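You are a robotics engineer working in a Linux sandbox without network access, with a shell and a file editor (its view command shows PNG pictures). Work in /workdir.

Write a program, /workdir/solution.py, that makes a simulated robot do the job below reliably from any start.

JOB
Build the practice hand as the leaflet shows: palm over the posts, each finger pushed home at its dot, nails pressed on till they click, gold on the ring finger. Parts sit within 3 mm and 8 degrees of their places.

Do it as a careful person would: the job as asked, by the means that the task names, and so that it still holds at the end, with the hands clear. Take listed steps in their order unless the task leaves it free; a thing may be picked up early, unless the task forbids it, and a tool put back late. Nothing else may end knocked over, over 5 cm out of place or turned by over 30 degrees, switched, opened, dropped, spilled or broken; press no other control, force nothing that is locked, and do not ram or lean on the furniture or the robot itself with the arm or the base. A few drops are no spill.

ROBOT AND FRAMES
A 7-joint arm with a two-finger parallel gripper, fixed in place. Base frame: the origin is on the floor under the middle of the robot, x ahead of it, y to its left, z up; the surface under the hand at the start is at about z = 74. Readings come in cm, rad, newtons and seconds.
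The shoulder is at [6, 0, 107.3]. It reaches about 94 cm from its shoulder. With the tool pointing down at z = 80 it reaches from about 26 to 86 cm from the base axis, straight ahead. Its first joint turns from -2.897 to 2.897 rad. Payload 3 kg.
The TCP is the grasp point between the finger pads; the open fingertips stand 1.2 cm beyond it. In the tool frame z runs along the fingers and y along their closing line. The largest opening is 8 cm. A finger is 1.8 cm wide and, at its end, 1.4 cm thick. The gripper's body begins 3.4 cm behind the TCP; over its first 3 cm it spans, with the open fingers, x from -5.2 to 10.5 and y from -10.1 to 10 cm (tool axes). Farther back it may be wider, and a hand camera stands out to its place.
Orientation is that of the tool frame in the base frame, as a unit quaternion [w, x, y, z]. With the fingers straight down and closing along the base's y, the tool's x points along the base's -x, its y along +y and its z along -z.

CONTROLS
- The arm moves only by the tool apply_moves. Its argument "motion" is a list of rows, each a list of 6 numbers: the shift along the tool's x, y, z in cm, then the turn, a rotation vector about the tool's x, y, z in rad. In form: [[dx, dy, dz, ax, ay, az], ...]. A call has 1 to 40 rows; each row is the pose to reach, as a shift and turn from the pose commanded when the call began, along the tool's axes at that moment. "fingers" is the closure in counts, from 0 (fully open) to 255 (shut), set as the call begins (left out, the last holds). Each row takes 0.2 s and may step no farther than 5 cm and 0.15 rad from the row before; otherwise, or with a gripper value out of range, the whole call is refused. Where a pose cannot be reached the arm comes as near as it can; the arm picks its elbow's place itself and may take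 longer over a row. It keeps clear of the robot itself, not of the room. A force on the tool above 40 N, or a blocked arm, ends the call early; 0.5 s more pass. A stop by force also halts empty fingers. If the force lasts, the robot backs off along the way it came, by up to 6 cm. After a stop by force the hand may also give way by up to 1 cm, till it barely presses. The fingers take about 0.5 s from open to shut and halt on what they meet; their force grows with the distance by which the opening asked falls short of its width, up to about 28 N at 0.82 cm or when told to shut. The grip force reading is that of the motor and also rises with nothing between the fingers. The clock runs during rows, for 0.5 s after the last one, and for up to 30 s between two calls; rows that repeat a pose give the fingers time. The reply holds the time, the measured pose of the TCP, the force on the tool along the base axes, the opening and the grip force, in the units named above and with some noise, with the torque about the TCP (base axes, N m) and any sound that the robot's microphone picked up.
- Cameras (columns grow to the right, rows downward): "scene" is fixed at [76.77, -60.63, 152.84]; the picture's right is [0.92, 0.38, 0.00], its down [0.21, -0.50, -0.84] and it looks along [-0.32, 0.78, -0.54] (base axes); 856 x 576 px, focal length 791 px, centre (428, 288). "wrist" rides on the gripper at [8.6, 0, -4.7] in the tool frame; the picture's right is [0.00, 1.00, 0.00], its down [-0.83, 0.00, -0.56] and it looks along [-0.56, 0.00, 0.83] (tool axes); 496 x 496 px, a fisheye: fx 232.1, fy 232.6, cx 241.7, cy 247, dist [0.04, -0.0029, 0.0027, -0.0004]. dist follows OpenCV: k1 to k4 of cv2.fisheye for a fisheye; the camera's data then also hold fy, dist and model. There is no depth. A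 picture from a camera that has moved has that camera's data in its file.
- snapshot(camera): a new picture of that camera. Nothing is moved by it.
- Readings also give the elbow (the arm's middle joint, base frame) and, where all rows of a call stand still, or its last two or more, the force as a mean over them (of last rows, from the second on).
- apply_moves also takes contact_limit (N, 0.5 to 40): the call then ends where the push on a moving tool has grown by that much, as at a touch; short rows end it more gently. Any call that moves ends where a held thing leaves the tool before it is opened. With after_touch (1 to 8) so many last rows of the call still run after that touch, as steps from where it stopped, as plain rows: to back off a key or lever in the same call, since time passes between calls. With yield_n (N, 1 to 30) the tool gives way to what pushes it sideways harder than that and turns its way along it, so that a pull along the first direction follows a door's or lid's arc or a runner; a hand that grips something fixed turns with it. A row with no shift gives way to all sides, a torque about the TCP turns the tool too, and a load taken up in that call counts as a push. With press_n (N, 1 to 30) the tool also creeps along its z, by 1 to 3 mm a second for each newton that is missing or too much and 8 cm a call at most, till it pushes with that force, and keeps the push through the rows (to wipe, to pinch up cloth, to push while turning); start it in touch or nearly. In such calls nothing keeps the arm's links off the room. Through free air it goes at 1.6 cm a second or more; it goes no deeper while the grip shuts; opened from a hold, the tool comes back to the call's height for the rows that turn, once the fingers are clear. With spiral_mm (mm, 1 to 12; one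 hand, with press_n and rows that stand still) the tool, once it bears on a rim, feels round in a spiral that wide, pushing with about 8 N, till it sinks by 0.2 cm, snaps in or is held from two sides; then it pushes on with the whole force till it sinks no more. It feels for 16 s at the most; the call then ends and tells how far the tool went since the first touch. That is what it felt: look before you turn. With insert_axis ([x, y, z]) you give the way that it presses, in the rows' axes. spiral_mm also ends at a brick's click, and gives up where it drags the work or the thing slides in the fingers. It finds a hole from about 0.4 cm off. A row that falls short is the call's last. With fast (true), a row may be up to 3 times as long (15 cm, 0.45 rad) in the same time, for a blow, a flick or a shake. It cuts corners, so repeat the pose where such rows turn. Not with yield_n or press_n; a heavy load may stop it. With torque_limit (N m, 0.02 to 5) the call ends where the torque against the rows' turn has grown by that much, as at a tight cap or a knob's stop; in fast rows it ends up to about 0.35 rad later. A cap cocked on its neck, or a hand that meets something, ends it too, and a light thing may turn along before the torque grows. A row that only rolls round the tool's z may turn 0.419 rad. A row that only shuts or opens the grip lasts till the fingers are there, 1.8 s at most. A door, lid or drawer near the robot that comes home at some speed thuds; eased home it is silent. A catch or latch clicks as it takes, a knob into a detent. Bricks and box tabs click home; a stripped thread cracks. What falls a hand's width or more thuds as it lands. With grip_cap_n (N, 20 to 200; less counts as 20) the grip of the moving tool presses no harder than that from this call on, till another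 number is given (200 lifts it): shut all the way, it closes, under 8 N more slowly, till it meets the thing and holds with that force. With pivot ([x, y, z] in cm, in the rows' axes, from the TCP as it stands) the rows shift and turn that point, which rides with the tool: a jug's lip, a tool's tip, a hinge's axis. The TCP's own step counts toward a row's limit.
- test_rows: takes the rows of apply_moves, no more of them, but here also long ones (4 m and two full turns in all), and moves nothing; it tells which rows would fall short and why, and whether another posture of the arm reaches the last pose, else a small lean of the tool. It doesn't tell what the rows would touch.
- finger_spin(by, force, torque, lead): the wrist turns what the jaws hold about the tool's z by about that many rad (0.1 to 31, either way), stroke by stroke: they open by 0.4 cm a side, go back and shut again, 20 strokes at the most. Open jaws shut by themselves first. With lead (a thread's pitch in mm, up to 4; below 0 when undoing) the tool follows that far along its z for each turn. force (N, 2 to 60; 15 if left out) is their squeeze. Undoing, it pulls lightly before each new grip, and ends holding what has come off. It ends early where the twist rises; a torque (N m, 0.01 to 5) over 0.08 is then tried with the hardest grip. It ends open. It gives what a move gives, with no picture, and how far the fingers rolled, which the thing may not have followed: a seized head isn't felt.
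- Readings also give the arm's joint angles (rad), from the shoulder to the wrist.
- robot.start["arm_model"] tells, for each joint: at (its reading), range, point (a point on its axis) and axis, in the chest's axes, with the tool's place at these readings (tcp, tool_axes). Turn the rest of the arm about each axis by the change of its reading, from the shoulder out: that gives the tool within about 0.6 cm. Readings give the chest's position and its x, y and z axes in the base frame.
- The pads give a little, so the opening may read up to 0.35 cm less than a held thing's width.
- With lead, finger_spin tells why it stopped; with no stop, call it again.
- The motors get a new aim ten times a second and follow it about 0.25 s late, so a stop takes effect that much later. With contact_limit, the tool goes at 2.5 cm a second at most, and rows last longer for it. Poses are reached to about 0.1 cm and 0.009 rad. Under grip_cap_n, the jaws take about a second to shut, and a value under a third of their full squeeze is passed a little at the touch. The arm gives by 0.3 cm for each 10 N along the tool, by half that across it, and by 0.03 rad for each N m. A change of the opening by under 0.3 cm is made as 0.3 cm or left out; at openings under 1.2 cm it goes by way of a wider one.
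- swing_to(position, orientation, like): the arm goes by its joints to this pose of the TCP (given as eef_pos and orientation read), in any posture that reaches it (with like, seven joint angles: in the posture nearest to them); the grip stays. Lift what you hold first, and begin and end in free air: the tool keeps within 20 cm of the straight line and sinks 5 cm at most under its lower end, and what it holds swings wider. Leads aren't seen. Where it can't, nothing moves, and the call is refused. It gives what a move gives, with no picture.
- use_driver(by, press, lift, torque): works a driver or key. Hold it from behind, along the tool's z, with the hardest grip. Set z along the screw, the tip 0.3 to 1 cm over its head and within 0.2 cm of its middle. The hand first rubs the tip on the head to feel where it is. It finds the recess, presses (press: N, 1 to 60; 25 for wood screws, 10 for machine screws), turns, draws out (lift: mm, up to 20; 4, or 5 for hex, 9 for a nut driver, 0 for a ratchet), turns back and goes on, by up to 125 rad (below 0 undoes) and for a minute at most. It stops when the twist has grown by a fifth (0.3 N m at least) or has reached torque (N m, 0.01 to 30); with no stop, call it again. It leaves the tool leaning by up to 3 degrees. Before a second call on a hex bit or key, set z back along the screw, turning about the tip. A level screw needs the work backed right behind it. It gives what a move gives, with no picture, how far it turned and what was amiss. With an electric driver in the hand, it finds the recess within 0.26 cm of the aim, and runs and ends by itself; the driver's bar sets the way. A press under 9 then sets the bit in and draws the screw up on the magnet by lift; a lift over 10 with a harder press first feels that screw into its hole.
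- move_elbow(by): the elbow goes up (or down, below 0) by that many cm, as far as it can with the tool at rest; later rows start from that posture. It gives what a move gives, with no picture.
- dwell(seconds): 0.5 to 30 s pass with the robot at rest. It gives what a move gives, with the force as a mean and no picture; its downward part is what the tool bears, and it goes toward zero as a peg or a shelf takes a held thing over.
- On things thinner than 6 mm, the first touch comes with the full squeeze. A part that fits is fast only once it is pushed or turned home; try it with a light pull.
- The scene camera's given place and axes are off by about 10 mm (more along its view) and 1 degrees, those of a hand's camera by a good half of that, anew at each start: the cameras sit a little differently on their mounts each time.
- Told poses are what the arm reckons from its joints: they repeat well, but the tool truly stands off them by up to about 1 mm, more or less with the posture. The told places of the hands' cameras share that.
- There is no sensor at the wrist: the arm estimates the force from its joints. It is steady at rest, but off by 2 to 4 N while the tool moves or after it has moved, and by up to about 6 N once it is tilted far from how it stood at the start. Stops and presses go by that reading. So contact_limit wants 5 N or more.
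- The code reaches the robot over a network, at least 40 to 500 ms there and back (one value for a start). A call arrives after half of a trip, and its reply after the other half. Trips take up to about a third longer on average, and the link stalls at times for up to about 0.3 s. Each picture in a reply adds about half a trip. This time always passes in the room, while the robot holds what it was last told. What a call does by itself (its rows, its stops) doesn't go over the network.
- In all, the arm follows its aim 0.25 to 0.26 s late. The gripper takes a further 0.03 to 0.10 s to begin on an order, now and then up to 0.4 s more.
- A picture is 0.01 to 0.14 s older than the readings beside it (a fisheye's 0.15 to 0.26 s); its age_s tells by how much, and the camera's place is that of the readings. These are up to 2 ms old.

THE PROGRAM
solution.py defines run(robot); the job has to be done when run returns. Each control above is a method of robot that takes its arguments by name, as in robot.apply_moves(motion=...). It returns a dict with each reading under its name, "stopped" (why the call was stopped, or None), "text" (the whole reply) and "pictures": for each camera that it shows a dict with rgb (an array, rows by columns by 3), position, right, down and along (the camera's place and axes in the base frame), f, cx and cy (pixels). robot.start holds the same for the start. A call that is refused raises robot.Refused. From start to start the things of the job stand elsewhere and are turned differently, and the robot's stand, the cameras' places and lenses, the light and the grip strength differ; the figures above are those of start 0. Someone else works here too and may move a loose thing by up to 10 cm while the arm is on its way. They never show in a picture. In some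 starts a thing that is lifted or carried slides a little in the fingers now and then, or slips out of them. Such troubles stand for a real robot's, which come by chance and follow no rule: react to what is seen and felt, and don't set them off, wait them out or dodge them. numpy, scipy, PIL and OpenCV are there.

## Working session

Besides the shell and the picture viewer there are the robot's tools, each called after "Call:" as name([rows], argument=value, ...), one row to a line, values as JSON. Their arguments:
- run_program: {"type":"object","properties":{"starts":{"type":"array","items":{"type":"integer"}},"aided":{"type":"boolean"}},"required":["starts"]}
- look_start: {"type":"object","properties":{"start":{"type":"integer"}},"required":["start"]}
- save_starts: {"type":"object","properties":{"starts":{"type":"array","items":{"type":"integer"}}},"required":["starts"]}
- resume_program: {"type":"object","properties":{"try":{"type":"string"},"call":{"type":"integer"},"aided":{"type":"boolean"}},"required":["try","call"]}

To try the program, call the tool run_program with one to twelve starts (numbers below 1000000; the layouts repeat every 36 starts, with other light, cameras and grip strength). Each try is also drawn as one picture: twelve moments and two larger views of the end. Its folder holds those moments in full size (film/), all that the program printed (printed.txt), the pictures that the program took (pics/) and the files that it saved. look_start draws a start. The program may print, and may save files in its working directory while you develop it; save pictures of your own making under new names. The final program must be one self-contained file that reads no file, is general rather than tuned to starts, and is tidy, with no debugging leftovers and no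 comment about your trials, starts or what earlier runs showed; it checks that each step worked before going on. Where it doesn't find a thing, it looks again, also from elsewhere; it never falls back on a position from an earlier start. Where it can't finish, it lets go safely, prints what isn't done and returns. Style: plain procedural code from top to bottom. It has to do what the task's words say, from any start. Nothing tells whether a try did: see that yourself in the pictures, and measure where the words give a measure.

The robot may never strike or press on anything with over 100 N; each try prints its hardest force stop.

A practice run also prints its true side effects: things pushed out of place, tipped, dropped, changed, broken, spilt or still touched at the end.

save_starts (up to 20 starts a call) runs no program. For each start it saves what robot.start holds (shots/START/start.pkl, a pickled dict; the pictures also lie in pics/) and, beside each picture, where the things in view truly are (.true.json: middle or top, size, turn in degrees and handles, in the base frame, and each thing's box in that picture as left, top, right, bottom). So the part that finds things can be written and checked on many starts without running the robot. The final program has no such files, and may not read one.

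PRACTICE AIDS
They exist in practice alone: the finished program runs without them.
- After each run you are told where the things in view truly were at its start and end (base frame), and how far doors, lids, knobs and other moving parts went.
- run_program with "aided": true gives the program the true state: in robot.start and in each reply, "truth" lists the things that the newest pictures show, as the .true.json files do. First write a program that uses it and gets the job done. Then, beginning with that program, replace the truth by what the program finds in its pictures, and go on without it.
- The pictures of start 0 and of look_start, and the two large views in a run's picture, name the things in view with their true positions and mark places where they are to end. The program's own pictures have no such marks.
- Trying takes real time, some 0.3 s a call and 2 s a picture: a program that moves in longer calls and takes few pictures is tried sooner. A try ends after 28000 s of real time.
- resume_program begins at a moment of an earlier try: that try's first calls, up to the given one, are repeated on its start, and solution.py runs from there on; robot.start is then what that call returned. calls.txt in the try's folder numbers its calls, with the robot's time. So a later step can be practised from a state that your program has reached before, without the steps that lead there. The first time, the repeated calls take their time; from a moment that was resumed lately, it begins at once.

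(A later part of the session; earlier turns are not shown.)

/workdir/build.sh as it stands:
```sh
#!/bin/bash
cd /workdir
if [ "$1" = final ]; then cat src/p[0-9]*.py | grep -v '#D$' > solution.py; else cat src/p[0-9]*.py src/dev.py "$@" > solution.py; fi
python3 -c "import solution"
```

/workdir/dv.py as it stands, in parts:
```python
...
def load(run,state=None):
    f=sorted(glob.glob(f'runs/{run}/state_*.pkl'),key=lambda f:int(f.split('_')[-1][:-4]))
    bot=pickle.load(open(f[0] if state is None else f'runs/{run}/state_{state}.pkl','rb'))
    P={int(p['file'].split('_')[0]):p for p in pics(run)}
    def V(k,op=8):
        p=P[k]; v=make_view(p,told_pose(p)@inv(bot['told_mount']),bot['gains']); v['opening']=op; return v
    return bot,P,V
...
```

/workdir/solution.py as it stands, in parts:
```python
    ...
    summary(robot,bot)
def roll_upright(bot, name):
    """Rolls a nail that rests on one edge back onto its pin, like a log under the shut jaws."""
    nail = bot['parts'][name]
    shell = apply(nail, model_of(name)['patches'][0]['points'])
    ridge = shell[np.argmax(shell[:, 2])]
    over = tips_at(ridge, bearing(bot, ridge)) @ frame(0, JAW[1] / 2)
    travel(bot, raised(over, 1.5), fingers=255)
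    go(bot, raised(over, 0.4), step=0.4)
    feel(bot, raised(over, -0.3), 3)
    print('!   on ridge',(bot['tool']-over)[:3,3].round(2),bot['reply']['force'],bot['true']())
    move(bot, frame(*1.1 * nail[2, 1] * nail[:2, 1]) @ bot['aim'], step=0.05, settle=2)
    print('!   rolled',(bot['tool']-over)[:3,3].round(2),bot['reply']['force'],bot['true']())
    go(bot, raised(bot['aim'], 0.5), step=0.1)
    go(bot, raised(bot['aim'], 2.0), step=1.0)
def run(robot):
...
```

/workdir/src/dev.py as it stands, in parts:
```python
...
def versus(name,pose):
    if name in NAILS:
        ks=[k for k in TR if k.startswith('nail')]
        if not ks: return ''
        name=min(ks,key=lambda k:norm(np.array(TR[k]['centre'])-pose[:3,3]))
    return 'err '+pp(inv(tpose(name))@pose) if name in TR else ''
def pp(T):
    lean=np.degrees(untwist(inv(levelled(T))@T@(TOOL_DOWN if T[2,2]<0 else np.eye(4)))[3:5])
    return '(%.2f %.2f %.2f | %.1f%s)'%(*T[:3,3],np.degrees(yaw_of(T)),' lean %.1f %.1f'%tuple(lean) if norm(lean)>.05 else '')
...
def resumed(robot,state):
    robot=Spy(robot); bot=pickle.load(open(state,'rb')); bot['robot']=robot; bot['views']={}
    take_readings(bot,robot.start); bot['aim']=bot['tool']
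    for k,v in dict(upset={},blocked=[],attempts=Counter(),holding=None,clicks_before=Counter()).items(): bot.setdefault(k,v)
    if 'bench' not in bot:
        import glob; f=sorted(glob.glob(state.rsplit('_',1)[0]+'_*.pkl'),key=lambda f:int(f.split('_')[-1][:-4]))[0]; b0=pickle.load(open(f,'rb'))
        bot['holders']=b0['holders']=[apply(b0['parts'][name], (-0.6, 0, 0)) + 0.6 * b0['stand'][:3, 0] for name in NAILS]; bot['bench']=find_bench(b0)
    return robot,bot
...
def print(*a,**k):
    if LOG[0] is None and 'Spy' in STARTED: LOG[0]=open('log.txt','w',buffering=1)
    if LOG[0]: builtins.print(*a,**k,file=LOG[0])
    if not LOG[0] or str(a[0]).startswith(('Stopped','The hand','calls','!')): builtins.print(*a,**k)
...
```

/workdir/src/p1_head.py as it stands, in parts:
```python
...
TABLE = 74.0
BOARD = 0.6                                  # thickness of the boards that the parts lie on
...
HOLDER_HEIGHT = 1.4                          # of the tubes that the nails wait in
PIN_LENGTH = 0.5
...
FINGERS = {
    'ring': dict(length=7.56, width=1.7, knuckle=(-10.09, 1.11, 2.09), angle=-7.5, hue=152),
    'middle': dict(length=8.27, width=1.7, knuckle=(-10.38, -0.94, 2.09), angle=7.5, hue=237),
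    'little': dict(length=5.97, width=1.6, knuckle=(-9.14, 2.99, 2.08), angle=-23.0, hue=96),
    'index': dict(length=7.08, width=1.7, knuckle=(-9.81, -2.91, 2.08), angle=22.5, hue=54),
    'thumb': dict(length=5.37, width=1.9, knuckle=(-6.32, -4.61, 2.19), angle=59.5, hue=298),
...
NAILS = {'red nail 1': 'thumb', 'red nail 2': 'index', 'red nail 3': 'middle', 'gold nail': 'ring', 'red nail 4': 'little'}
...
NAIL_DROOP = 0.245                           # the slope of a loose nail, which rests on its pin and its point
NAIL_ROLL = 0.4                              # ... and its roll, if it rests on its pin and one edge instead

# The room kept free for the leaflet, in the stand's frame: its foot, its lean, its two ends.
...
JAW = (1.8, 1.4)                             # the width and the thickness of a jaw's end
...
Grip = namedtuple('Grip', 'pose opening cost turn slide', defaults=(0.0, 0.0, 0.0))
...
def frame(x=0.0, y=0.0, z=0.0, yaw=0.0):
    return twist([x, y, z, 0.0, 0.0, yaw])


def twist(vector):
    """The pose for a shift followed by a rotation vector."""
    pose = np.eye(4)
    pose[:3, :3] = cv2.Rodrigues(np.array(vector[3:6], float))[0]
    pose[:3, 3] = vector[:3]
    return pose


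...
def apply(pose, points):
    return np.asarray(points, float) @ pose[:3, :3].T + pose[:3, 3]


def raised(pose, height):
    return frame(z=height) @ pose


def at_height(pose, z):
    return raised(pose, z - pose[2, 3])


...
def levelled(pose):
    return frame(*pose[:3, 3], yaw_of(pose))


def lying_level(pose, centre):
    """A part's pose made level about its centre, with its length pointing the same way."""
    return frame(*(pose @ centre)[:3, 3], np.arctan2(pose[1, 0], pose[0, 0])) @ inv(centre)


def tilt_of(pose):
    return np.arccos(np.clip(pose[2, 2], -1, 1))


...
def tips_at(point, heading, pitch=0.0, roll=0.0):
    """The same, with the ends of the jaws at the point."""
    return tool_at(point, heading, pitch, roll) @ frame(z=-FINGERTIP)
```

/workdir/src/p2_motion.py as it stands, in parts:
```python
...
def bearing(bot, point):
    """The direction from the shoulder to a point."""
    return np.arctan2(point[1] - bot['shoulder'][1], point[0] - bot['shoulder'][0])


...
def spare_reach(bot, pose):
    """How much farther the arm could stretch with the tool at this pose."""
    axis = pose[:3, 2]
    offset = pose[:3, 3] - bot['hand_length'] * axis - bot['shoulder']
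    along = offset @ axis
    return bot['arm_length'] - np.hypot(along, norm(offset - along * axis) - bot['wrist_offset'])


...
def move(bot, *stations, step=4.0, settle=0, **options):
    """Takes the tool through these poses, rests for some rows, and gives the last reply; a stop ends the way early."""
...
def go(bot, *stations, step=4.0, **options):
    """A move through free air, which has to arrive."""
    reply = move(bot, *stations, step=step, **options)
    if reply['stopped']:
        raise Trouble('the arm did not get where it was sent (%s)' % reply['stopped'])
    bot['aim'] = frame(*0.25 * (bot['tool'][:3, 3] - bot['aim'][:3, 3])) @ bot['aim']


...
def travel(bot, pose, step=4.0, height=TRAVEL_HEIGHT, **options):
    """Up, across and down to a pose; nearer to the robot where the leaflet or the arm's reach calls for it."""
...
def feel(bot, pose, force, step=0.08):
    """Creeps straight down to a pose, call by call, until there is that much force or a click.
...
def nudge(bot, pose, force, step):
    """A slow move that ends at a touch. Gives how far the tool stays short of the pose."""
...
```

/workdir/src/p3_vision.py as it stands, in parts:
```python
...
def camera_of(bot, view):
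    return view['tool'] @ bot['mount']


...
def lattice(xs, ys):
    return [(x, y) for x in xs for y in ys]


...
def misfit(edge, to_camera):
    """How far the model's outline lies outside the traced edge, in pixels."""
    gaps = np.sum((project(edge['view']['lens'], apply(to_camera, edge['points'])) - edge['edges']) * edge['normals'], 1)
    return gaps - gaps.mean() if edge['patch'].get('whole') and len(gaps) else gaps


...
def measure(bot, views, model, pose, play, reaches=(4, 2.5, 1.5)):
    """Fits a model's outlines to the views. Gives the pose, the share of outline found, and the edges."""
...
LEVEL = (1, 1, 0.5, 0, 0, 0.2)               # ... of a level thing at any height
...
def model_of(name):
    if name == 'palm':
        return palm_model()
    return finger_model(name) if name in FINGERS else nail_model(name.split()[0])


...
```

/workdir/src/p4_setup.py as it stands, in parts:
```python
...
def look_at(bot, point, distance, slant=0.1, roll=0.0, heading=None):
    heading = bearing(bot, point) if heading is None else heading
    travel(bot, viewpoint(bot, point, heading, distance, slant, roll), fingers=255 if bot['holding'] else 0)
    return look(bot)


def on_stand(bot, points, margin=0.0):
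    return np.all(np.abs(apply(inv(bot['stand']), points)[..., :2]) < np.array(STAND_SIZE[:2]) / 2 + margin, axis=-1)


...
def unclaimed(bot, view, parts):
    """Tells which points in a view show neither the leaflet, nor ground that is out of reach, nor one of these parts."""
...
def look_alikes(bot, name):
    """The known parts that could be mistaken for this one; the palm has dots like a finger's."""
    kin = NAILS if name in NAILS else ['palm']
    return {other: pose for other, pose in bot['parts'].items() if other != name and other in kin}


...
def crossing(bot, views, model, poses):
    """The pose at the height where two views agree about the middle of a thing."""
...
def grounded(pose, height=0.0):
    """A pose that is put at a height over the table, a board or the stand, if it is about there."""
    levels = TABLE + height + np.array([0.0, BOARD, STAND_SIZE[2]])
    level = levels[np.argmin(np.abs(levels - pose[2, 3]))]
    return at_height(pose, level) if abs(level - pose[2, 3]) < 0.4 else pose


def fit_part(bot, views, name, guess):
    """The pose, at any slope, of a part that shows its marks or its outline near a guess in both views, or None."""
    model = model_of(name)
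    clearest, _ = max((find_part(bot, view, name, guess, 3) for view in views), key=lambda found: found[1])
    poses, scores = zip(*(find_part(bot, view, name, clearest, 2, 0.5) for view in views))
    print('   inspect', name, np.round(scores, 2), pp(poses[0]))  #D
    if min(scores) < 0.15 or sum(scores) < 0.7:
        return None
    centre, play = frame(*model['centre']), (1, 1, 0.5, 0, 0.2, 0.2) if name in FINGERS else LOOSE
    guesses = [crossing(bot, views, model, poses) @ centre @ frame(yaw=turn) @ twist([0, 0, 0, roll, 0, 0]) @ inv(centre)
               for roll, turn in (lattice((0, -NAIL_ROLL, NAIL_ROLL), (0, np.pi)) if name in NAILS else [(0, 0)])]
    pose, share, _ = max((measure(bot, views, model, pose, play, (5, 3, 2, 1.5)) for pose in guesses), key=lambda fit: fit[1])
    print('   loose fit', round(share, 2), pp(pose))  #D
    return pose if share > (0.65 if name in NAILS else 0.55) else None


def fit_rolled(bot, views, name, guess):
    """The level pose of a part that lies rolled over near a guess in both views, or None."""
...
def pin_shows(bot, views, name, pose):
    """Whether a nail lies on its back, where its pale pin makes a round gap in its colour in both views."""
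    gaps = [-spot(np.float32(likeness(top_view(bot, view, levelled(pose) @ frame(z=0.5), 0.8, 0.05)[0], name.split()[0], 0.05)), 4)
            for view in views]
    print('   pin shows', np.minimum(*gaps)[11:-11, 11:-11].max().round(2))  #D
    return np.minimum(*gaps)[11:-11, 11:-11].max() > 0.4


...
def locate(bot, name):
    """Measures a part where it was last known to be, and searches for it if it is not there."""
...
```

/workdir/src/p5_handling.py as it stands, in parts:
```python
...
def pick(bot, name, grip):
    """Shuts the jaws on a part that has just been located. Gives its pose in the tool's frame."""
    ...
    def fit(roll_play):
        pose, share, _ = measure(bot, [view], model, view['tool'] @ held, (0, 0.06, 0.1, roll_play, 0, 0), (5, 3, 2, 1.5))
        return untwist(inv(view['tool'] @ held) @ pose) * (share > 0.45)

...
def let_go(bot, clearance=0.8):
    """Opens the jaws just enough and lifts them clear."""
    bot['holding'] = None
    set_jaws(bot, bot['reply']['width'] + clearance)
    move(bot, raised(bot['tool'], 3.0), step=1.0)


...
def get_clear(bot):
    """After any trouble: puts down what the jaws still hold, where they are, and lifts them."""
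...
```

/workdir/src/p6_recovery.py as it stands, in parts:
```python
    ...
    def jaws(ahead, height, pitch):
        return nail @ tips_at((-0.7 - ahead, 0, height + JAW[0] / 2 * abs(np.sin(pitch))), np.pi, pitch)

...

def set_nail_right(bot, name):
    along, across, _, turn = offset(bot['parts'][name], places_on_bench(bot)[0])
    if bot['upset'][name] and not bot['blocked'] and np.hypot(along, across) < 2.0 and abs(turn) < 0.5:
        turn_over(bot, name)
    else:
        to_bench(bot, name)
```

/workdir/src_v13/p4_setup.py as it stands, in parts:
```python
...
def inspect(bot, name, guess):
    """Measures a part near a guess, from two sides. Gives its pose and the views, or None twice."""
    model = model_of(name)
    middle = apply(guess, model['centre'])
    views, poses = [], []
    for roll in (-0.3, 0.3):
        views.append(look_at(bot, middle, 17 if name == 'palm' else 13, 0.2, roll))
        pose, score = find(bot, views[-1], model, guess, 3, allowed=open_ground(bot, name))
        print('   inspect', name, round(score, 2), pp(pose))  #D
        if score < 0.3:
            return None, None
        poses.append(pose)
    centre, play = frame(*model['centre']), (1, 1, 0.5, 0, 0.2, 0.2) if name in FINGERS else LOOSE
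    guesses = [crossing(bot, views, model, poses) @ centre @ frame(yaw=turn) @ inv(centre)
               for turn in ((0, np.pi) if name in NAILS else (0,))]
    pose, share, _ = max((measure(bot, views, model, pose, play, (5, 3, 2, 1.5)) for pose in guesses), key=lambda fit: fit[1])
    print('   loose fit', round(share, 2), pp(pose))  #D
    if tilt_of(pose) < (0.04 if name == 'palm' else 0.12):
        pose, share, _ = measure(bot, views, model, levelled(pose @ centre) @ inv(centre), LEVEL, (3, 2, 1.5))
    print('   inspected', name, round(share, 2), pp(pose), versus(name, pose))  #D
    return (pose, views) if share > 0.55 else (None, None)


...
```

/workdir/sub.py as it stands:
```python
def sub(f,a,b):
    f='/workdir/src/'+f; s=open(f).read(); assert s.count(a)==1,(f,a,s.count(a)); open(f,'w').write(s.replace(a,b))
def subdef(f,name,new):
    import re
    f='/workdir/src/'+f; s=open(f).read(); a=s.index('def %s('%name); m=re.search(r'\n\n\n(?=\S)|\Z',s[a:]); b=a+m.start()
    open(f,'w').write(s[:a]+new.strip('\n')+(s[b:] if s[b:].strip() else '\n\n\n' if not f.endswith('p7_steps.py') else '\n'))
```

```bash
cd /workdir && cat > /tmp/e.py <<'EOF'
from sub import *
sub('p4_setup.py',"""    guesses = [crossing(bot, views, model, poses) @ centre @ frame(yaw=turn) @ twist([0, 0, 0, roll, 0, 0]) @ inv(centre)
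               for roll, turn in (lattice((0, -NAIL_ROLL, NAIL_ROLL), (0, np.pi)) if name in NAILS else [(0, 0)])]
""","""    guesses = [crossing(bot, views, model, poses) @ centre @ frame(yaw=turn) @ inv(centre)
               for turn in ((0, np.pi) if name in NAILS else (0,))]
""")
sub('p1_head.py',"""NAIL_ROLL = 0.4                              # ... and its roll, if it rests on its pin and one edge instead
""","""NAIL_ROLLS = (0, -0.29, 0.29, -0.41, 0.41)   # it may also rest on its pin and one edge
""")
subdef('p4_setup.py','inspect','''
def refit(bot, views, name, pose, droop=0.0, roll=0.0):
    """Fits a part anew at a given slope and roll. Gives its pose, and how closely its outline agrees."""
    centre = frame(*model_of(name)['centre'])
    guess = lying_level(pose, centre) @ centre @ twist([0, 0, 0, roll, 0, 0]) @ twist([0, 0, 0, 0, -droop, 0]) @ inv(centre)
    pose, _, edges = measure(bot, views, model_of(name), guess, LEVEL, (3, 2, 1.5))
    closeness = sum(np.exp(-4 * misfit(edge, inv(camera_of(bot, edge['view'])) @ pose) ** 2).sum() for edge in edges)
    print('      refit', round(roll, 2), round(closeness / (1 + sum(edge['sought'] for edge in edges)), 2), pp(pose))  #D
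    return pose, closeness / (1 + sum(edge['sought'] for edge in edges))


def inspect(bot, name):
    """Measures a part from two sides, and notes if it lies the wrong way up. Tells whether it is about where it was."""
    guess, centre = bot['parts'][name], frame(*model_of(name)['centre'])
    views = [look_at(bot, (guess @ centre)[:3, 3], 17 if name == 'palm' else 13, 0.2, roll) for roll in (-0.3, 0.3)]
    pose = fit_part(bot, views, name, guess)
    upset = name != 'palm' if pose is None else name in NAILS and pin_shows(bot, views, name, pose)
    if pose is None and upset:
        pose = fit_rolled(bot, views, name, guess)
    if pose is None or not unclaimed(bot, views[0], look_alikes(bot, name))((pose @ centre)[None, :3, 3])[0]:
        return False
    in_holder = abs(pose[2, 3] - TABLE - BOARD - HOLDER_HEIGHT) < 0.4 and not on_stand(bot, pose[:3, 3])
    if upset:
        pose = lying_level(pose, centre)
    elif name in NAILS and not in_holder and abs(pose[2, 0] - NAIL_DROOP) < 0.2:
        views.append(look_at(bot, (pose @ centre)[:3, 3], 14, 0.85))
        fits = [refit(bot, views, name, pose, NAIL_DROOP - roll ** 2 / 4, roll) for roll in NAIL_ROLLS]
        pose = grounded(max(fits, key=lambda fit: fit[1])[0], PIN_LENGTH)
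    elif tilt_of(pose) < (0.04 if name == 'palm' else 0.12 if name in FINGERS else 0.2):
        pose, _ = refit(bot, views, name, pose)
    print('   inspected', name, 'UPSET' if upset else '', pp(pose), versus(name, pose))  #D
    bot['parts'][name], bot['views'][name], bot['upset'][name] = pose, views, upset
    return True
''')
sub('p6_recovery.py','''def set_nail_right(bot, name):''','''def roll_upright(bot, name):
    """Rolls a nail that rests on one edge back onto its point, like a log under the shut jaws."""
    nail = bot['parts'][name]
    shell = apply(nail, model_of(name)['patches'][0]['points'])
    ridge = shell[np.argmax(shell[:, 2])]
    over = tips_at(ridge, bearing(bot, ridge)) @ frame(0, JAW[1] / 2)
    travel(bot, raised(over, 1.5), fingers=255)
    go(bot, raised(over, 0.4), step=0.4)
    feel(bot, raised(over, -0.4), 3)
    move(bot, frame(*nail[2, 1] * nail[:2, 1]) @ bot['aim'], step=0.05, settle=2)
    go(bot, raised(bot['aim'], 0.5), step=0.1)


def set_nail_right(bot, name):''')
EOF
PYTHONPATH=. python3 /tmp/e.py
cat > src/exp23.py <<'EOF'
def run(robot):
    robot,bot=resumed(robot,'/workdir/runs/046_start0/state_54.pkl')
    name='gold nail'
    def true(p):
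        r=robot.snapshot(camera='wrist')
        ts=[t for t in r['truth'] if 'nail' in t['name'] and 'holder' not in t['name']]
        if not ts: return None
        t=min(ts,key=lambda t:norm(np.array(t['centre'])-p)); return t.get('tilt')
    roll=.3; n=0; names=['red nail 1','red nail 2','red nail 3']
    for k in range(24):
      try:
        part=locate(bot,name)
        print('! sees',pp(part),true(part[:3,3]))
        if bot['upset'][name] or tilt_of(part)>.6 or k==12:
            print('! next'); name=names.pop(0); bot['bench']=bot['bench']@frame(0,5*np.sign(-bot['bench'][:2,1]@(bot['bench'][:2,3]-np.mean(bot['holders'],0)[:2])+1e-3)); continue
        if abs(part[2,1])>.2:
            roll_upright(bot,name); continue
        grip=Grip(tips_at((-0.2,0,-0.17),0),2.8)
        held=pick(bot,name,grip); w=bot['reply']['width']
        go(bot,raised(bot['aim'],2.5),step=.5); roll=-roll; n+=1
        place=at_height(frame(*bot['bench'][:3,3],bearing(bot,bot['bench'][:3,3])+(n%5)*.45-.2),75.7)@twist([0,0,0,roll,0,0])
        travel(bot,raised(place,1.5)@inv(held),step=2); nudge(bot,place@inv(held),6,.2)
        let_go(bot,1.0); bot['parts'][name]=at_height(levelled(place),75.1); print('! width',w,'dropped with',roll)
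      except Trouble as t: print('! trouble',t); get_clear(bot)
EOF
./build.sh src/exp23.py
```

```text
(no output)
```

Call:
resume_program(try="046_start0", call=54, aided=true)

```text
start 0: the program ran to its end; ended at 2517 s after 1067 calls; force stops 0; side effects: none; picture: runs/048_start0/film.png
truly, at the start (base frame, cm): practice stand middle [35.7, 43.9, 76.2], turned -52.0 degrees; practice palm middle [51.4, 21.8, 75.9], turned 162.0 degrees; practice ring finger middle [11.5, 71.2, 75.4], turned -40.0 degrees; practice thumb middle [14.8, 68.1, 75.4], turned -47.0 degrees; practice middle finger middle [17.9, 65.3, 75.4], turned -43.0 degrees; practice little finger middle [20.9, 62.5, 75.4], turned -38.0 degrees; practice index finger middle [24.3, 59.4, 75.4], turned -45.0 degrees; practice nail middle [56.8, 10.0, 76.0], turned -32.0 degrees; practice nail middle [58.7, 13.1, 76.0], turned -32.0 degrees; practice nail middle [60.6, 16.1, 76.0], turned -32.0 degrees; practice nail middle [62.5, 19.2, 76.0], turned -32.0 degrees; practice nail middle [64.5, 22.2, 76.0], turned -32.0 degrees; palm board middle [54.8, 20.4, 75.0], turned -32.0 degrees; finger board middle [17.9, 65.3, 74.3], turned -43.0 degrees
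truly, at the end (base frame, cm): practice stand middle [35.7, 43.9, 76.2], turned -52.0 degrees; practice palm middle [38.5, 45.9, 76.7], turned -52.0 degrees; practice ring finger middle [11.5, 71.2, 75.4], turned -40.0 degrees; practice thumb middle [14.8, 68.1, 75.4], turned -47.0 degrees; practice middle finger middle [17.9, 65.3, 75.4], turned -43.0 degrees; practice little finger middle [20.9, 62.5, 75.4], turned -38.0 degrees; practice index finger middle [24.3, 59.4, 75.4], turned -45.0 degrees; practice nail middle [57.2, 20.1, 75.0], turned 26.0 degrees; practice nail middle [53.1, 17.2, 75.2], turned -72.0 degrees; practice nail middle [60.7, 16.0, 76.0], turned -32.0 degrees; practice nail middle [53.2, 15.7, 74.9], turned -10.0 degrees; practice nail middle [64.5, 22.1, 76.0], turned -32.0 degrees; finger board middle [17.9, 65.3, 74.3], turned -43.0 degrees; practice hand leaflet middle [53.2, 67.6, 87.3], turned -37.0 degrees
! sees (62.84 19.74 76.02 | 58.4) 0
! width 1.22 dropped with -0.3
! sees (52.58 17.18 75.10 | 34.1 lean -22.3 -13.5) 27
! sees (52.56 17.17 75.10 | 35.9 lean -22.3 -13.4) 27
! sees (52.64 17.02 75.10 | 37.6 lean 0.0 -14.0) 15
! width 1.22 dropped with 0.3
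! sees (53.20 16.30 75.10 | 58.1 lean 15.6 -13.9) 22
! sees (53.04 16.34 75.10 | 56.7 lean 0.0 -14.0) 14
! width 1.22 dropped with -0.3
! sees (52.96 16.58 75.03 | 89.0) 27
! next
! sees (57.08 10.57 76.05 | 58.5) 0
! width 1.22 dropped with 0.3
! sees (56.89 20.85 75.10 | 122.8 lean 22.3 -13.5) 27
! sees (56.89 20.80 75.10 | 121.0 lean 22.3 -13.5) 24
! sees (56.76 20.71 75.10 | 120.4 lean 15.7 -13.8) 15
! sees (56.58 20.52 75.10 | 116.4 lean -22.4 -13.3) 27
! sees (57.00 20.68 75.10 | 116.9 lean 22.3 -13.6) 27
! next
! sees (59.05 13.46 76.04 | 58.1) 0
! width 1.22 dropped with -0.3
! trouble the red nail 2 is not to be found
! trouble the red nail 2 is not to be found
! trouble the red nail 2 is not to be found
! trouble the red nail 2 is not to be found
! trouble the red nail 2 is not to be found
! trouble the red nail 2 is not to be found
! trouble the red nail 2 is not to be found
! trouble the red nail 2 is not to be found
! trouble the red nail 2 is not to be found
! trouble the red nail 2 is not to be found
```

```bash
cd /workdir && grep -v "elbow\|pin shows" runs/048_start0/log.txt | cut -c1-130 | awk '/trouble/{n++} n<1' | grep -v "      refit" | head -150; grep "refit\|sees" runs/048_start0/log.txt | awk '/refit/{printf "%s:%s ",$2,$3} /sees/{print "  true",$NF}' | head -16
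```

```text
   inspect gold nail [0.8 0.8] (62.86 19.68 75.70 | 58.9)
   loose fit 0.99 (62.84 19.74 76.01 | 58.3 lean 2.7 0.4)
   inspected gold nail  (62.84 19.74 76.02 | 58.4) err (0.04 -0.00 0.02 | 0.4)
! sees (62.84 19.74 76.02 | 58.4) 0
   confirm gold nail 0.84 (0.04 -0.03 0.00 | -0.7)
   gripped gold nail 1.22 (0.00 -0.02 -0.00 | 0.0 lean -0.1 0.2)
! width 1.22 dropped with -0.3
   inspect gold nail [0.7  0.65] (52.59 17.12 75.10 | 36.0)
   loose fit 0.97 (52.59 17.18 75.11 | 34.2 lean -27.1 -10.6)
   inspected gold nail  (52.58 17.18 75.10 | 34.1 lean -22.3 -13.5) err (0.01 0.06 0.60 | 1.1 lean -22.3 -13.5)
! sees (52.58 17.18 75.10 | 34.1 lean -22.3 -13.5) 27
      feel [-0.02 -0.04  0.75] [-1.1  0.   0.5] [0. 0.]
      feel [-0.04 -0.07  0.63] [-1.2  0.4  0.6] [0. 0.]
      feel [-0.05 -0.06  0.54] [-2.4  0.1  0.8] [0. 0.]
      feel [-0.03 -0.06  0.46] [-2.9  0.6  0.8] [0. 0.]
      feel [-0.03 -0.06  0.37] [-2.8 -0.1  0.7] [0. 0.]
      feel [-0.01  0.04  0.3 ] [-2.1 -0.7  2.8] [0. 0.]
      feel [ 0.05 -0.    0.28] [-1.3 -1.7  3.9] [0. 0.]
   inspect gold nail [0.8  0.66] (52.52 17.17 75.10 | 36.6)
   loose fit 0.98 (52.57 17.17 75.14 | 35.3 lean -26.7 -12.1)
   inspected gold nail  (52.56 17.17 75.10 | 35.9 lean -22.3 -13.4) err (-0.01 0.03 0.60 | -0.1 lean -22.3 -13.4)
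! sees (52.56 17.17 75.10 | 35.9 lean -22.3 -13.4) 27
      feel [0.01 0.04 0.72] [ 0.7 -0.9 -0.3] [0. 0.]
      feel [0.02 0.03 0.61] [ 0.6 -1.1 -0.8] [0. 0.]
      feel [0.01 0.03 0.51] [ 1.2 -0.6 -0.9] [0. 0.]
      feel [0.01 0.02 0.42] [ 0.7 -0.8 -0.5] [0. 0.]
      feel [0.03 0.03 0.33] [ 1.  -1.4 -0.6] [0. 0.]
      feel [0.05 0.02 0.3 ] [ 1.8 -1.5  1.1] [0. 0.]
      feel [ 0.1  -0.    0.28] [ 2.2 -2.1  3.3] [0. 0.]
   inspect gold nail [0.79 0.77] (52.60 17.04 75.10 | 31.9)
   loose fit 0.98 (52.64 17.01 75.17 | 35.8 lean -7.2 -14.5)
   inspected gold nail  (52.64 17.02 75.10 | 37.6 lean 0.0 -14.0) err (-0.75 0.25 -0.40 | 3.6 lean 0.0 -14.0)
! sees (52.64 17.02 75.10 | 37.6 lean 0.0 -14.0) 15
   confirm gold nail 0.9 (0.05 0.02 -0.00 | -0.5)
   gripped gold nail 1.22 (-0.02 0.01 -0.02 | 0.1 lean -0.0 0.1)
! width 1.22 dropped with 0.3
   inspect gold nail [0.69 0.74] (53.19 16.35 75.10 | 48.3)
   loose fit 0.99 (53.20 16.30 75.11 | 58.8 lean 18.2 -14.3)
   inspected gold nail  (53.20 16.30 75.10 | 58.1 lean 15.6 -13.9) err (-0.01 0.01 0.60 | 0.1 lean 15.6 -13.9)
! sees (53.20 16.30 75.10 | 58.1 lean 15.6 -13.9) 22
      feel [-0.01 -0.07  0.72] [0.3 0.  0.4] [0. 0.]
      feel [-0.   -0.06  0.62] [0.9 0.3 0.1] [0. 0.]
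      feel [ 0.01 -0.06  0.53] [1.6 0.5 0.5] [0. 0.]
      feel [-0.   -0.05  0.44] [ 1.  -0.6  1.3] [0. 0.]
      feel [ 0.02 -0.05  0.35] [ 1.  -0.1  2.2] [0. 0.]
      feel [ 0.04 -0.03  0.33] [ 1.4 -0.1  4. ] [0. 0.]
   inspect gold nail [0.79 0.8 ] (53.02 16.41 75.10 | 51.2)
   loose fit 0.96 (53.04 16.34 75.13 | 57.2 lean 1.2 -14.5)
   inspected gold nail  (53.04 16.34 75.10 | 56.7 lean 0.0 -14.0) err (0.03 0.02 0.40 | 0.7 lean 0.0 -14.0)
! sees (53.04 16.34 75.10 | 56.7 lean 0.0 -14.0) 14
   confirm gold nail 0.86 (0.05 -0.01 -0.00 | -2.0)
   gripped gold nail 1.22 (0.02 0.03 0.02 | -0.1 lean -0.3 0.2)
! width 1.22 dropped with -0.3
   inspect gold nail [0.62 0.64] (52.96 15.55 75.10 | -84.9)
   loose fit 0.74 (52.92 16.61 75.13 | 91.1 lean 12.0 -10.0)
   inspected gold nail UPSET (52.96 16.58 75.03 | 89.0) err (-0.03 0.13 0.53 | 8.0)
! sees (52.96 16.58 75.03 | 89.0) 27
! next
   inspect red nail 1 [0.88 0.89] (57.11 10.50 75.70 | 59.3)
   loose fit 0.99 (57.08 10.57 76.04 | 58.1 lean 4.3 1.6)
   inspected red nail 1  (57.08 10.57 76.05 | 58.5) err (0.03 0.07 0.05 | 0.5)
! sees (57.08 10.57 76.05 | 58.5) 0
   confirm red nail 1 1.0 (-0.00 -0.00 0.00 | -0.6)
   gripped red nail 1 1.22 (0.02 -0.04 0.02 | 0.1 lean -0.3 -0.0)
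! width 1.22 dropped with 0.3
   inspect red nail 1 [0.81 0.83] (56.82 20.94 75.10 | 114.7)
   loose fit 1.0 (56.88 20.84 75.14 | 123.6 lean 25.3 -13.6)
   inspected red nail 1  (56.89 20.85 75.10 | 122.8 lean 22.3 -13.5) err (0.03 -0.03 0.60 | 0.8 lean 22.3 -13.5)
! sees (56.89 20.85 75.10 | 122.8 lean 22.3 -13.5) 27
      feel [-0.01  0.    0.74] [ 0.9 -0.3 -0.5] [0. 0.]
      feel [0.   0.   0.61] [ 0.8 -0.5 -0.8] [0. 0.]
      feel [-0.01 -0.01  0.51] [ 0.3 -1.5 -0.2] [0. 0.]
      feel [-0.01 -0.01  0.42] [-0.1 -1.3  0.3] [0. 0.]
      feel [-0.01 -0.01  0.32] [ 0.4 -1.1  0.4] [0. 0.]
      feel [-0.02 -0.02  0.3 ] [-0.5 -1.2  2.4] [0. 0.]
      feel [-0.03  0.    0.28] [-1.3 -1.   5.4] [0. 0.]
   inspect red nail 1 [0.82 0.86] (56.82 20.90 75.10 | 114.0)
   loose fit 0.99 (56.89 20.80 75.09 | 120.5 lean 20.3 -13.4)
   inspected red nail 1  (56.89 20.80 75.10 | 121.0 lean 22.3 -13.5) err (0.03 -0.12 0.60 | 1.0 lean 22.3 -13.5)
! sees (56.89 20.80 75.10 | 121.0 lean 22.3 -13.5) 24
      feel [-0.01 -0.02  0.68] [-0.2 -0.5  0. ] [0. 0.]
      feel [-0.02 -0.03  0.57] [-0.7 -0.8  0. ] [0. 0.]
      feel [-0.01 -0.04  0.49] [ 0.2 -0.3  0. ] [0. 0.]
      feel [-0.04 -0.02  0.39] [ 0.  -0.6  0.3] [0. 0.]
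      feel [-0.04 -0.03  0.32] [ 0.  -0.5  0.7] [0. 0.]
      feel [-0.05 -0.02  0.3 ] [-0.6 -0.2  2.6] [0. 0.]
      feel [-0.05  0.    0.29] [-1.1 -0.1  4.9] [0. 0.]
   inspect red nail 1 [0.87 0.9 ] (56.72 20.80 75.10 | 115.3)
   loose fit 1.0 (56.77 20.70 75.13 | 120.1 lean 12.5 -14.8)
   inspected red nail 1  (56.76 20.71 75.10 | 120.4 lean 15.7 -13.8) err (-0.04 -0.03 0.50 | 2.4 lean 15.7 -13.8)
! sees (56.76 20.71 75.10 | 120.4 lean 15.7 -13.8) 15
      feel [ 0.   -0.03  0.7 ] [ 0.3 -0.4 -0.9] [0. 0.]
      feel [-0.05 -0.03  0.59] [ 1.1 -1.  -0.9] [0. 0.]
      feel [-0.02 -0.01  0.53] [ 0.7 -1.3 -1.4] [0. 0.]
      feel [ 0.   -0.04  0.4 ] [ 0.9 -0.8 -1.8] [0. 0.]
      feel [-0.01 -0.01  0.34] [ 0.9 -0.6 -0.9] [0. 0.]
      feel [-0.03 -0.    0.32] [-0.2  0.2  0.9] [0. 0.]
      feel [-0.04  0.07  0.28] [0.  0.9 2. ] [0. 0.]
      feel [-0.01  0.06  0.26] [-0.1  1.   2.8] [0. 0.]
   inspect red nail 1 [0.86 0.89] (56.48 20.58 75.10 | 122.2)
   loose fit 0.92 (56.54 20.52 75.06 | 124.3 lean 16.8 -11.1)
   inspected red nail 1  (56.58 20.52 75.10 | 116.4 lean -22.4 -13.3) err (0.01 0.06 0.60 | 0.4 lean -22.4 -13.3)
! sees (56.58 20.52 75.10 | 116.4 lean -22.4 -13.3) 27
      feel [-0.02  0.02  0.72] [ 0.1 -0.3  0.5] [0. 0.]
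      feel [-0.02  0.01  0.6 ] [ 1.1  0.  -0.5] [0. 0.]
      feel [-0.01 -0.01  0.5 ] [ 1.  -0.2 -0.5] [0. 0.]
      feel [-0.04 -0.    0.42] [ 1.  -0.2 -0.5] [0. 0.]
      feel [-0.02  0.03  0.34] [1.2 0.3 0.8] [0. 0.]
      feel [-0.02  0.04  0.31] [1.3 0.4 2. ] [0. 0.]
      feel [0.04 0.11 0.27] [2.2 1.6 3.6] [0. 0.]
   inspect red nail 1 [0.81 0.83] (56.98 20.78 75.10 | 107.8)
   loose fit 0.96 (57.00 20.68 75.09 | 116.8 lean 23.6 -12.8)
   inspected red nail 1  (57.00 20.68 75.10 | 116.9 lean 22.3 -13.6) err (0.01 -0.09 0.60 | -0.1 lean 22.3 -13.6)
! sees (57.00 20.68 75.10 | 116.9 lean 22.3 -13.6) 27
! next
   inspect red nail 2 [0.88 0.89] (59.08 13.39 75.70 | 59.1)
   loose fit 0.98 (59.06 13.46 76.02 | 57.6 lean 5.4 2.1)
   inspected red nail 2  (59.05 13.46 76.04 | 58.1) err (0.01 0.08 0.04 | 0.1)
! sees (59.05 13.46 76.04 | 58.1) 0
   confirm red nail 2 1.0 (0.01 0.01 0.00 | -0.2)
   gripped red nail 2 1.22 (-0.01 -0.00 -0.01 | -0.0 lean -0.4 -0.1)
! width 1.22 dropped with -0.3
   inspect red nail 2 [0.35 0.23] (54.95 17.11 75.10 | -29.2)
   rolled red nail 2 [0.49 0.1 ] (54.34 17.70 75.04 | -4.5)
   search red nail 2 0.34 (54.24 17.61 75.70 | -8.6)
   search red nail 2 0.53 (53.00 17.98 75.70 | 171.4)
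   search red nail 2 0.0 (16.69 69.23 75.70 | -0.0)
   search red nail 2 0.0 (33.12 41.48 75.70 | -0.0)
   search red nail 2 0.0 (26.84 59.39 75.70 | -0.0)
   search red nail 2 0.0 (34.29 17.10 75.70 | -0.0)
   search red nail 2 0.0 (7.35 51.88 75.70 | -0.0)
   search red nail 2 0.0 (18.89 30.46 75.70 | -0.0)
   search red nail 2 0.25 (52.47 17.33 75.70 | -179.8)
   search red nail 2 0.0 (0.56 76.98 75.70 | -0.0)
   search red nail 2 0.29 (53.00 17.99 75.70 | 177.6)
   search red nail 2 0.0 (21.63 85.71 75.70 | -0.0)
   inspect red nail 2 [0.32 0.2 ] (52.89 18.61 75.70 | 133.6)
   rolled red nail 2 [0.44 0.  ] (54.13 17.79 75.62 | -10.3)
   search red nail 2 0.4 (54.22 17.69 75.70 | -5.7)
   search red nail 2 0.43 (54.19 17.81 75.70 | -8.6)
   search red nail 2 0.0 (16.69 69.23 75.70 | -0.0)
   search red nail 2 0.0 (33.12 41.48 75.70 | -0.0)
   search red nail 2 0.0 (26.84 59.39 75.70 | -0.0)
   search red nail 2 0.0 (34.29 17.10 75.70 | -0.0)
   search red nail 2 0.0 (7.35 51.88 75.70 | -0.0)
   search red nail 2 0.0 (18.89 30.46 75.70 | -0.0)
   search red nail 2 0.27 (52.55 17.33 75.70 | 179.9)
   search red nail 2 0.0 (0.56 76.98 75.70 | -0.0)
   search red nail 2 0.28 (53.05 17.97 75.70 | 179.5)
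   search red nail 2 0.0 (21.63 85.71 75.70 | -0.0)
0.0:0.66   true 0
0:0.43 -0.29:0.46 0.29:0.3 -0.41:0.57 0.41:0.31   true 27
0:0.48 -0.29:0.42 0.29:0.37 -0.41:0.54 0.41:0.32   true 27
0:0.59 -0.29:0.5 0.29:0.45 -0.41:0.48 0.41:0.46   true 15
0:0.39 -0.29:0.43 0.29:0.63 -0.41:0.39 0.41:0.58   true 22
0:0.65 -0.29:0.44 0.29:0.43 -0.41:0.37 0.41:0.43   true 14
  true 27
0.0:0.68   true 0
0:0.32 -0.29:0.29 0.29:0.4 -0.41:0.27 0.41:0.61   true 27
0:0.34 -0.29:0.3 0.29:0.54 -0.41:0.29 0.41:0.65   true 24
0:0.59 -0.29:0.48 0.29:0.63 -0.41:0.48 0.41:0.44   true 15
0:0.32 -0.29:0.48 0.29:0.42 -0.41:0.58 0.41:0.39   true 27
0:0.3 -0.29:0.22 0.29:0.44 -0.41:0.21 0.41:0.62   true 27
0.0:0.65   true 0
```

```bash
cd /workdir; for d in runs/036_* runs/045_*; do echo -n "$d: "; grep -A2 "plan .* nail.*(-0.[0-4]" $d/log.txt | grep gripped | sed 's/.*nail \([0-9] \)\?\([0-9.]*\) (.*/\2/' | tr '\n' ' '; echo -n " | "; grep "in hand .* nail" $d/log.txt | awk '{printf "%s ",$(NF-1)}'; echo; done
```

```text
runs/036_start38: 1.23 1.2 1.2 1.2 1.26  | 
runs/036_start39: 1.23 1.23 1.18 1.15 1.23 1.23 1.23 1.23  | 
runs/036_start44: 1.22 1.14 1.22 1.22 1.22 1.22  | 
runs/036_start49: 1.22 1.22 1.23 1.22 1.22  | 
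runs/036_start62: 1.23 1.23 1.23 1.23  | 
runs/036_start69: 1.23 1.23 1.23 1.23 1.23  | 
runs/045_start101: 1.19 1.19 1.19 1.22 0.29 1.13 1.22  | 0.01 0.02 -0.0 -0.02 
runs/045_start70: 1.25 1.25 1.25 1.22 1.25  | 0.02 0.03 0.03 0.04 0.03 
runs/045_start72: 1.22 1.22 1.22 1.22 1.22  | 0.07 0.13 0.1 0.06 0.1 
runs/045_start73: 1.21 1.21 1.21 1.21 1.23 1.14 1.23  | -0.0 0.01 -0.0 0.0 0.07 -0.03 0.05 
runs/045_start82: 1.21 1.25 1.21 1.21 1.21  | -0.01 -0.01 0.01 0.02 0.01 
runs/045_start87: 1.2 1.2 1.2 1.2 1.2  | 0.05 0.06 0.07 0.05 0.07 
runs/045_start92: 1.22 1.22 1.22 1.22 1.22  | -0.0 0.02 0.03 0.0 0.01 
runs/045_start97: 1.2 1.2 1.23 1.27 1.27  | 0.0 -0.0 -0.01 0.02 0.05 
```

```bash
cd /workdir && for d in runs/036_* runs/045_*; do echo "## $d"; grep "Trying" $d/log.txt | cut -c1-120 | uniq -c | head -8; done; grep -v "elbow" runs/045_start73/log.txt | sed -n '/= the palm/,/= the ring/p' | cut -c1-140 | head -40
```

```text
## runs/036_start38
      1 Trying again: the little is not where it was
      1 Trying again: the arm did not get where it was sent (stopped in row 11: the held thing left the tool; the commanded pose
## runs/036_start39
      2 Trying again: the jaws met something on the way down to the little
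      1 Trying again: the arm did not get where it was sent (stopped in row 8: the held thing left the tool; the commanded pose 
      1 Trying again: the pin of the red nail 2 does not find its hole
## runs/036_start44
      1 Trying again: the arm did not get where it was sent (stopped in row 7: the held thing left the tool; the commanded pose 
      1 Trying again: the arm did not get where it was sent (stopped in row 11: the held thing left the tool; the commanded pose
## runs/036_start49
## runs/036_start62
      2 Trying again: the jaws did not get the little
## runs/036_start69
## runs/045_start101
      1 Trying again: the arm did not get where it was sent (stopped in row 13: the held thing left the tool; the commanded pose
      1 Trying again: the jaws did not get the gold nail
      1 Trying again: the arm did not get where it was sent (stopped in row 7: the held thing left the tool; the commanded pose 
     24 Trying again: the red nail 4 cannot be reached
## runs/045_start70
## runs/045_start72
## runs/045_start73
      1 Trying again: the jaws met something on the way down to the red nail 4
      1 Trying again: the red nail 4 slipped out of the jaws
## runs/045_start82
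      1 Trying again: the little is not where it was
## runs/045_start87
      2 Trying again: the jaws met something on the way down to the little
## runs/045_start92
      1 Trying again: the arm did not get where it was sent (stopped in row 11: the held thing left the tool; the commanded pose
## runs/045_start97
===== the palm 66 180.1
   inspect palm [0.97 0.97] (78.47 31.83 74.67 | 41.2)
   loose fit 0.95 (78.33 31.95 74.65 | 42.3 lean 0.2 -0.3)
   inspected palm  (78.34 31.95 74.64 | 42.3) 
   stand by palm 0.0 (0.00 0.00 0.00 | 0.0)
posts 0.54 0.76 (58.98 50.92 75.30 | 36.6) 
   plan palm cost 0.3 own 0.3 turn 0 slide 0.0 (-1.20 0.00 2.30 | -0.0 lean 0.0 -3.0) [True, False]
   confirm palm 0.86 (-0.01 -0.02 0.00 | -0.0)
   gripped palm 5.17 (0.05 0.03 0.05 | 0.2 lean 0.0 0.1)
   in hand palm 0.88 (-0.06 -0.03 0.05 | 0.3 lean 0.7 -0.3)
      #87 {'contact_limit': 5} [58.07, 50.28, 77.6] F [0.3, -0.6, -1.3] w 5.17 row 8: changed by as much as was asked;  
      #88 {'contact_limit': 5} [58.07, 50.29, 77.61] F [0.1, -0.3, -1.7] w 5.17 row 3: changed by as much as was asked;  
   set down palm (0.07 -0.03 0.10 | -0.2 lean -0.0 0.1)
   inspect palm [0.96 0.91] (59.21 50.89 75.30 | 35.4)
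   loose fit 0.95 (59.06 51.01 75.36 | 36.4 lean -0.3 -0.4)
   inspected palm  (59.05 51.01 75.35 | 36.4) 
   stand by palm 0.6 (-0.04 0.18 0.00 | -0.8)
===== the ring finger 94 242.3
```

```bash
cd /workdir && cat > t34.py <<'EOF'
from dv import *
bot=pickle.load(open('runs/045_start101/state_634.pkl','rb'))
print(bot['shoulder'],bot['arm_length'],bot['hand_length'],bot['wrist_offset'],np.round(bot['holders'],1),pp(bot['bench']))
c=apply(frame(88,31.88,74.87,np.radians(94)),(-.5,0,0)); b=bearing(bot,c)
for pitch in (0,.25,-.25,-.4,-.5,-.6,-.7):
    print(pitch,[round(spare_reach(bot,frame(*c,b+h+np.pi*(pitch<0))@tips_at((pitch*1.2,0,-.3+.8*abs(np.sin(pitch))),0,pitch)),1) for h in (0,.3,.6,1.0)])
EOF
python3 t34.py
```

```text
[  5.99  -0.01 107.3 ] 71.9450674388084 20.701389 8.802001467586784 [[77.4 19.8 75.7]
 [80.1 22.2 75.7]
 [82.8 24.5 75.7]
 [85.8 27.  75.7]
 [88.3 29.2 75.7]] (75.67 27.61 74.60 | 130.4)
0 [np.float64(-7.8), np.float64(-7.8), np.float64(-7.8), np.float64(-7.8)]
0.25 [np.float64(-3.5), np.float64(-3.7), np.float64(-4.2), np.float64(-5.5)]
-0.25 [np.float64(-3.5), np.float64(-3.7), np.float64(-4.2), np.float64(-5.5)]
-0.4 [np.float64(-1.4), np.float64(-1.7), np.float64(-2.5), np.float64(-4.4)]
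-0.5 [np.float64(-0.4), np.float64(-0.7), np.float64(-1.6), np.float64(-3.8)]
-0.6 [np.float64(0.4), np.float64(0.1), np.float64(-0.8), np.float64(-3.4)]
-0.7 [np.float64(0.9), np.float64(0.7), np.float64(-0.3), np.float64(-3.0)]
```

View /workdir/start0/pics/000_scene.png

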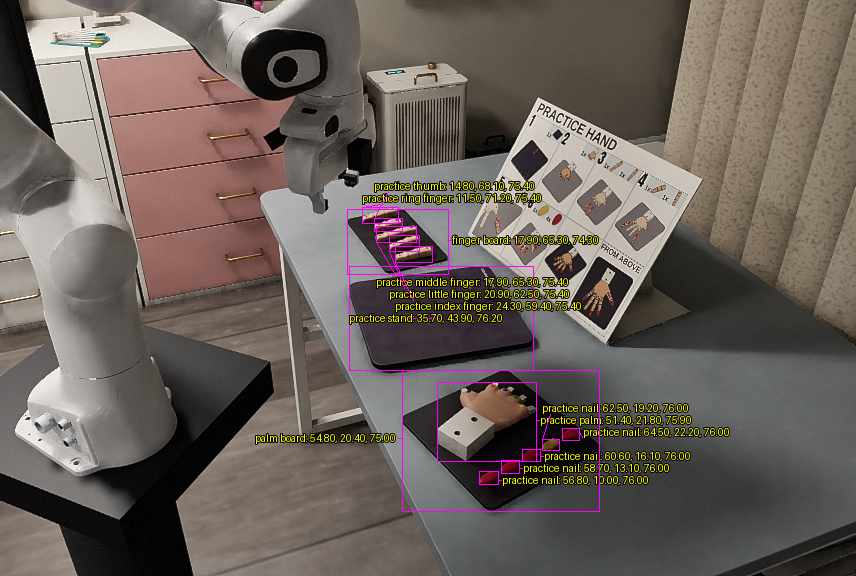

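```bash
cd /workdir && sed -n '1,3p;436,446p' runs/045_start101/calls.txt | cut -c1-260; grep -n "thud\|heard\|knock" runs/045_start101/calls.txt | head; grep "#[0-9]" runs/045_start101/log.txt | grep -v "was asked;  $" | cut -c1-170; awk '/nail of the middle/{f=1} f' runs/045_start101/log.txt | grep -v "sink\|feel" | head -16 | cut -c1-150;  awk '/nail of the ring/{f=1} f' runs/045_start101/log.txt | grep "elbow\|lifted" | head -24
```

```text
1 2.5 s apply_moves
2 2.9 s snapshot
3 5.0 s apply_moves
436 919.6 s snapshot
437 925.4 s apply_moves
438 926.8 s apply_moves
439 928.9 s apply_moves
440 930.4 s apply_moves
441 936.1 s apply_moves
442 940.9 s apply_moves
443 943.4 s apply_moves
444 946.6 s apply_moves
445 948.1 s apply_moves
446 950.0 s apply_moves
      #66 {'contact_limit': 5} [49.34, 43.15, 76.84] F [-0.5, -1.5, 0.6] w 1.45 row 11: changed by as much as was asked; 
      #98 {'contact_limit': 5} [52.34, 40.3, 76.83] F [-1.7, -2.6, 2.4] w 1.51 row 11: changed by as much as was asked; 
      #112 {'contact_limit': 6} [52.39, 40.29, 76.98] F [-1.1, -1.9, -0.9] w 1.45 row 22: changed by as much as was asked; 
      #130 {'contact_limit': 5} [48.03, 47.27, 76.91] F [0.1, -0.4, 0.7] w 1.36 row 11: changed by as much as was asked; 
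      #172 {'contact_limit': 5} [56.62, 39.18, 76.88] F [-0.2, -0.9, 0.9] w 1.48 row 11: changed by as much as was asked; 
      #185 {'contact_limit': 6} [56.66, 39.77, 76.81] F [0.6, -0.7, 0.8] w 1.45 row 22: changed by as much as was asked; 
      #203 {'contact_limit': 5} [64.57, 42.04, 76.91] F [0.2, 1.2, 0.3] w 1.71 row 11: changed by as much as was asked; 
      #279 {} [63.87, 43.34, 78.19] F [1.1, -1.3, 22.0] w 0.0 None snap
      #351 {} [56.59, 39.77, 78.22] F [-2.4, -2.9, 22.0] w 0.0 None snap
      #409 {} [52.33, 40.27, 78.13] F [-0.6, -1.8, 16.9] w 0.0 None snap
      #430 {} [62.97, 38.03, 80.36] F [0.3, -0.1, -1.2] w 0.0 row 13: the held thing left the tool; th 
      #444 {'contact_limit': 5} [75.36, 27.96, 75.84] F [0.7, 1.8, 0.7] w 2.52 row 11: changed by as much as was asked; 
      #518 {} [68.32, 33.26, 79.96] F [-1.5, 0.6, -0.6] w 0.0 row 7: the held thing left the tool; the 
      #628 {} [49.68, 43.57, 78.12] F [-0.4, -0.4, 16.9] w 0.0 None snap
===== the nail of the middle finger 357 765.1
   elbow [32. -1.  8.] [ 0.6  1.1  0.1  1.   0.   1.4 -0.6]
   hand 0.92 0.9 (62.09 56.20 75.35 | 52.5) 
   finger middle 0.87 0.99 (-0.05 -0.01 0.01 | 0.5)
   inspect red nail 3 [0.8  0.84] (82.18 23.80 75.70 | -140.6)
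   loose fit 0.96 (82.73 24.42 76.12 | 42.4 lean -1.4 -3.8)
   pin shows -0.0
   inspected red nail 3  (82.74 24.41 76.08 | 41.6) 
   plan red nail 3 cost 1.1 own 0.9 turn 0 slide 0.0 (-0.23 0.00 1.11 | -0.0 lean 0.0 -9.0) [True]
   confirm red nail 3 0.99 (0.03 -0.01 0.00 | 0.9)
   gripped red nail 3 1.19 (-0.06 0.04 0.04 | -0.0)
   hole 1.0 (0.01 0.06 0.00 | -0.0)
   in hand red nail 3 -0.0 0
   pin 0 0 (-0.01 0.07 0.14 | 0.4 lean -0.1 -0.1)
   elbow [24. -1. 22.] [ 0.6  0.6  0.1  2.1  0.   0.4 -0.4]
   hand 0.87 0.94 (62.08 56.22 75.31 | 52.5) 
   elbow [30. -1. 13.] [ 0.6  0.9  0.1  1.3  0.2  1.2 -0.4]
   elbow [26.  1. 20.] [ 0.6  0.7 -0.   1.9  0.1  0.4 -0.3]
   elbow [31. -6.  9.] [ 0.1  1.1  0.4  1.2 -0.4  0.9 -3. ]
   elbow [30.  7. 11.] [ 0.8  1.  -0.5  1.3  0.3  0.9  1.2]
   elbow [31.  2. 10.] [ 0.5  1.  -0.1  1.2  0.1  0.9 -0.4]
   elbow [32. -3.  6.] [ 0.2  1.1  0.3  1.1  0.   1.1 -2. ]
   elbow [31. -2. 11.] [ 0.3  1.   0.1  1.3 -0.1  0.9 -1.8]
   elbow [28. -2. 17.] [ 0.3  0.8  0.2  1.6  0.1  0.7 -1.4]
   elbow [31.  6.  9.] [ 0.7  1.1 -0.4  1.2  0.5  0.9  1. ]
   elbow [32. -2.  7.] [ 0.2  1.1  0.2  1.1  0.1  1.1 -2. ]
   elbow [30.  2. 12.] [ 0.6  0.9 -0.2  1.4 -0.3  0.7 -1.5]
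   elbow [24.  5. 21.] [ 1.1  0.6 -0.3  1.9  0.3  0.6 -0.2]
   elbow [24.  5. 21.] [ 1.1  0.6 -0.3  1.9  0.3  0.6 -0.2]
   elbow [24.  6. 21.] [ 1.1  0.6 -0.4  1.9  0.4  0.6 -0.2]
   elbow [29.  3. 14.] [ 0.8  0.9 -0.2  1.4  0.5  1.2 -0.3]
   elbow [32.  2.  7.] [ 0.3  1.1 -0.1  1.   0.7  0.6 -0.6]
   elbow [32.  1.  7.] [ 0.3  1.1  0.   1.   0.6  0.6 -0.5]
   elbow [32.  1.  7.] [ 0.3  1.1  0.1  1.   0.5  0.6 -0.5]
   elbow [32.  0.  7.] [ 0.2  1.1  0.1  1.   0.4  0.6 -0.5]
   elbow [32. -0.  7.] [ 0.2  1.1  0.2  1.   0.3  0.6 -0.5]
   elbow [32. -1.  7.] [ 0.2  1.1  0.3  1.   0.3  0.6 -0.4]
   elbow [32. -1.  6.] [ 0.1  1.1  0.3  1.   0.2  0.6 -0.4]
   elbow [32. -2.  6.] [ 0.1  1.1  0.4  1.   0.1  0.6 -0.4]
   elbow [32. -2.  6.] [ 0.1  1.1  0.4  1.   0.1  0.6 -0.3]
```

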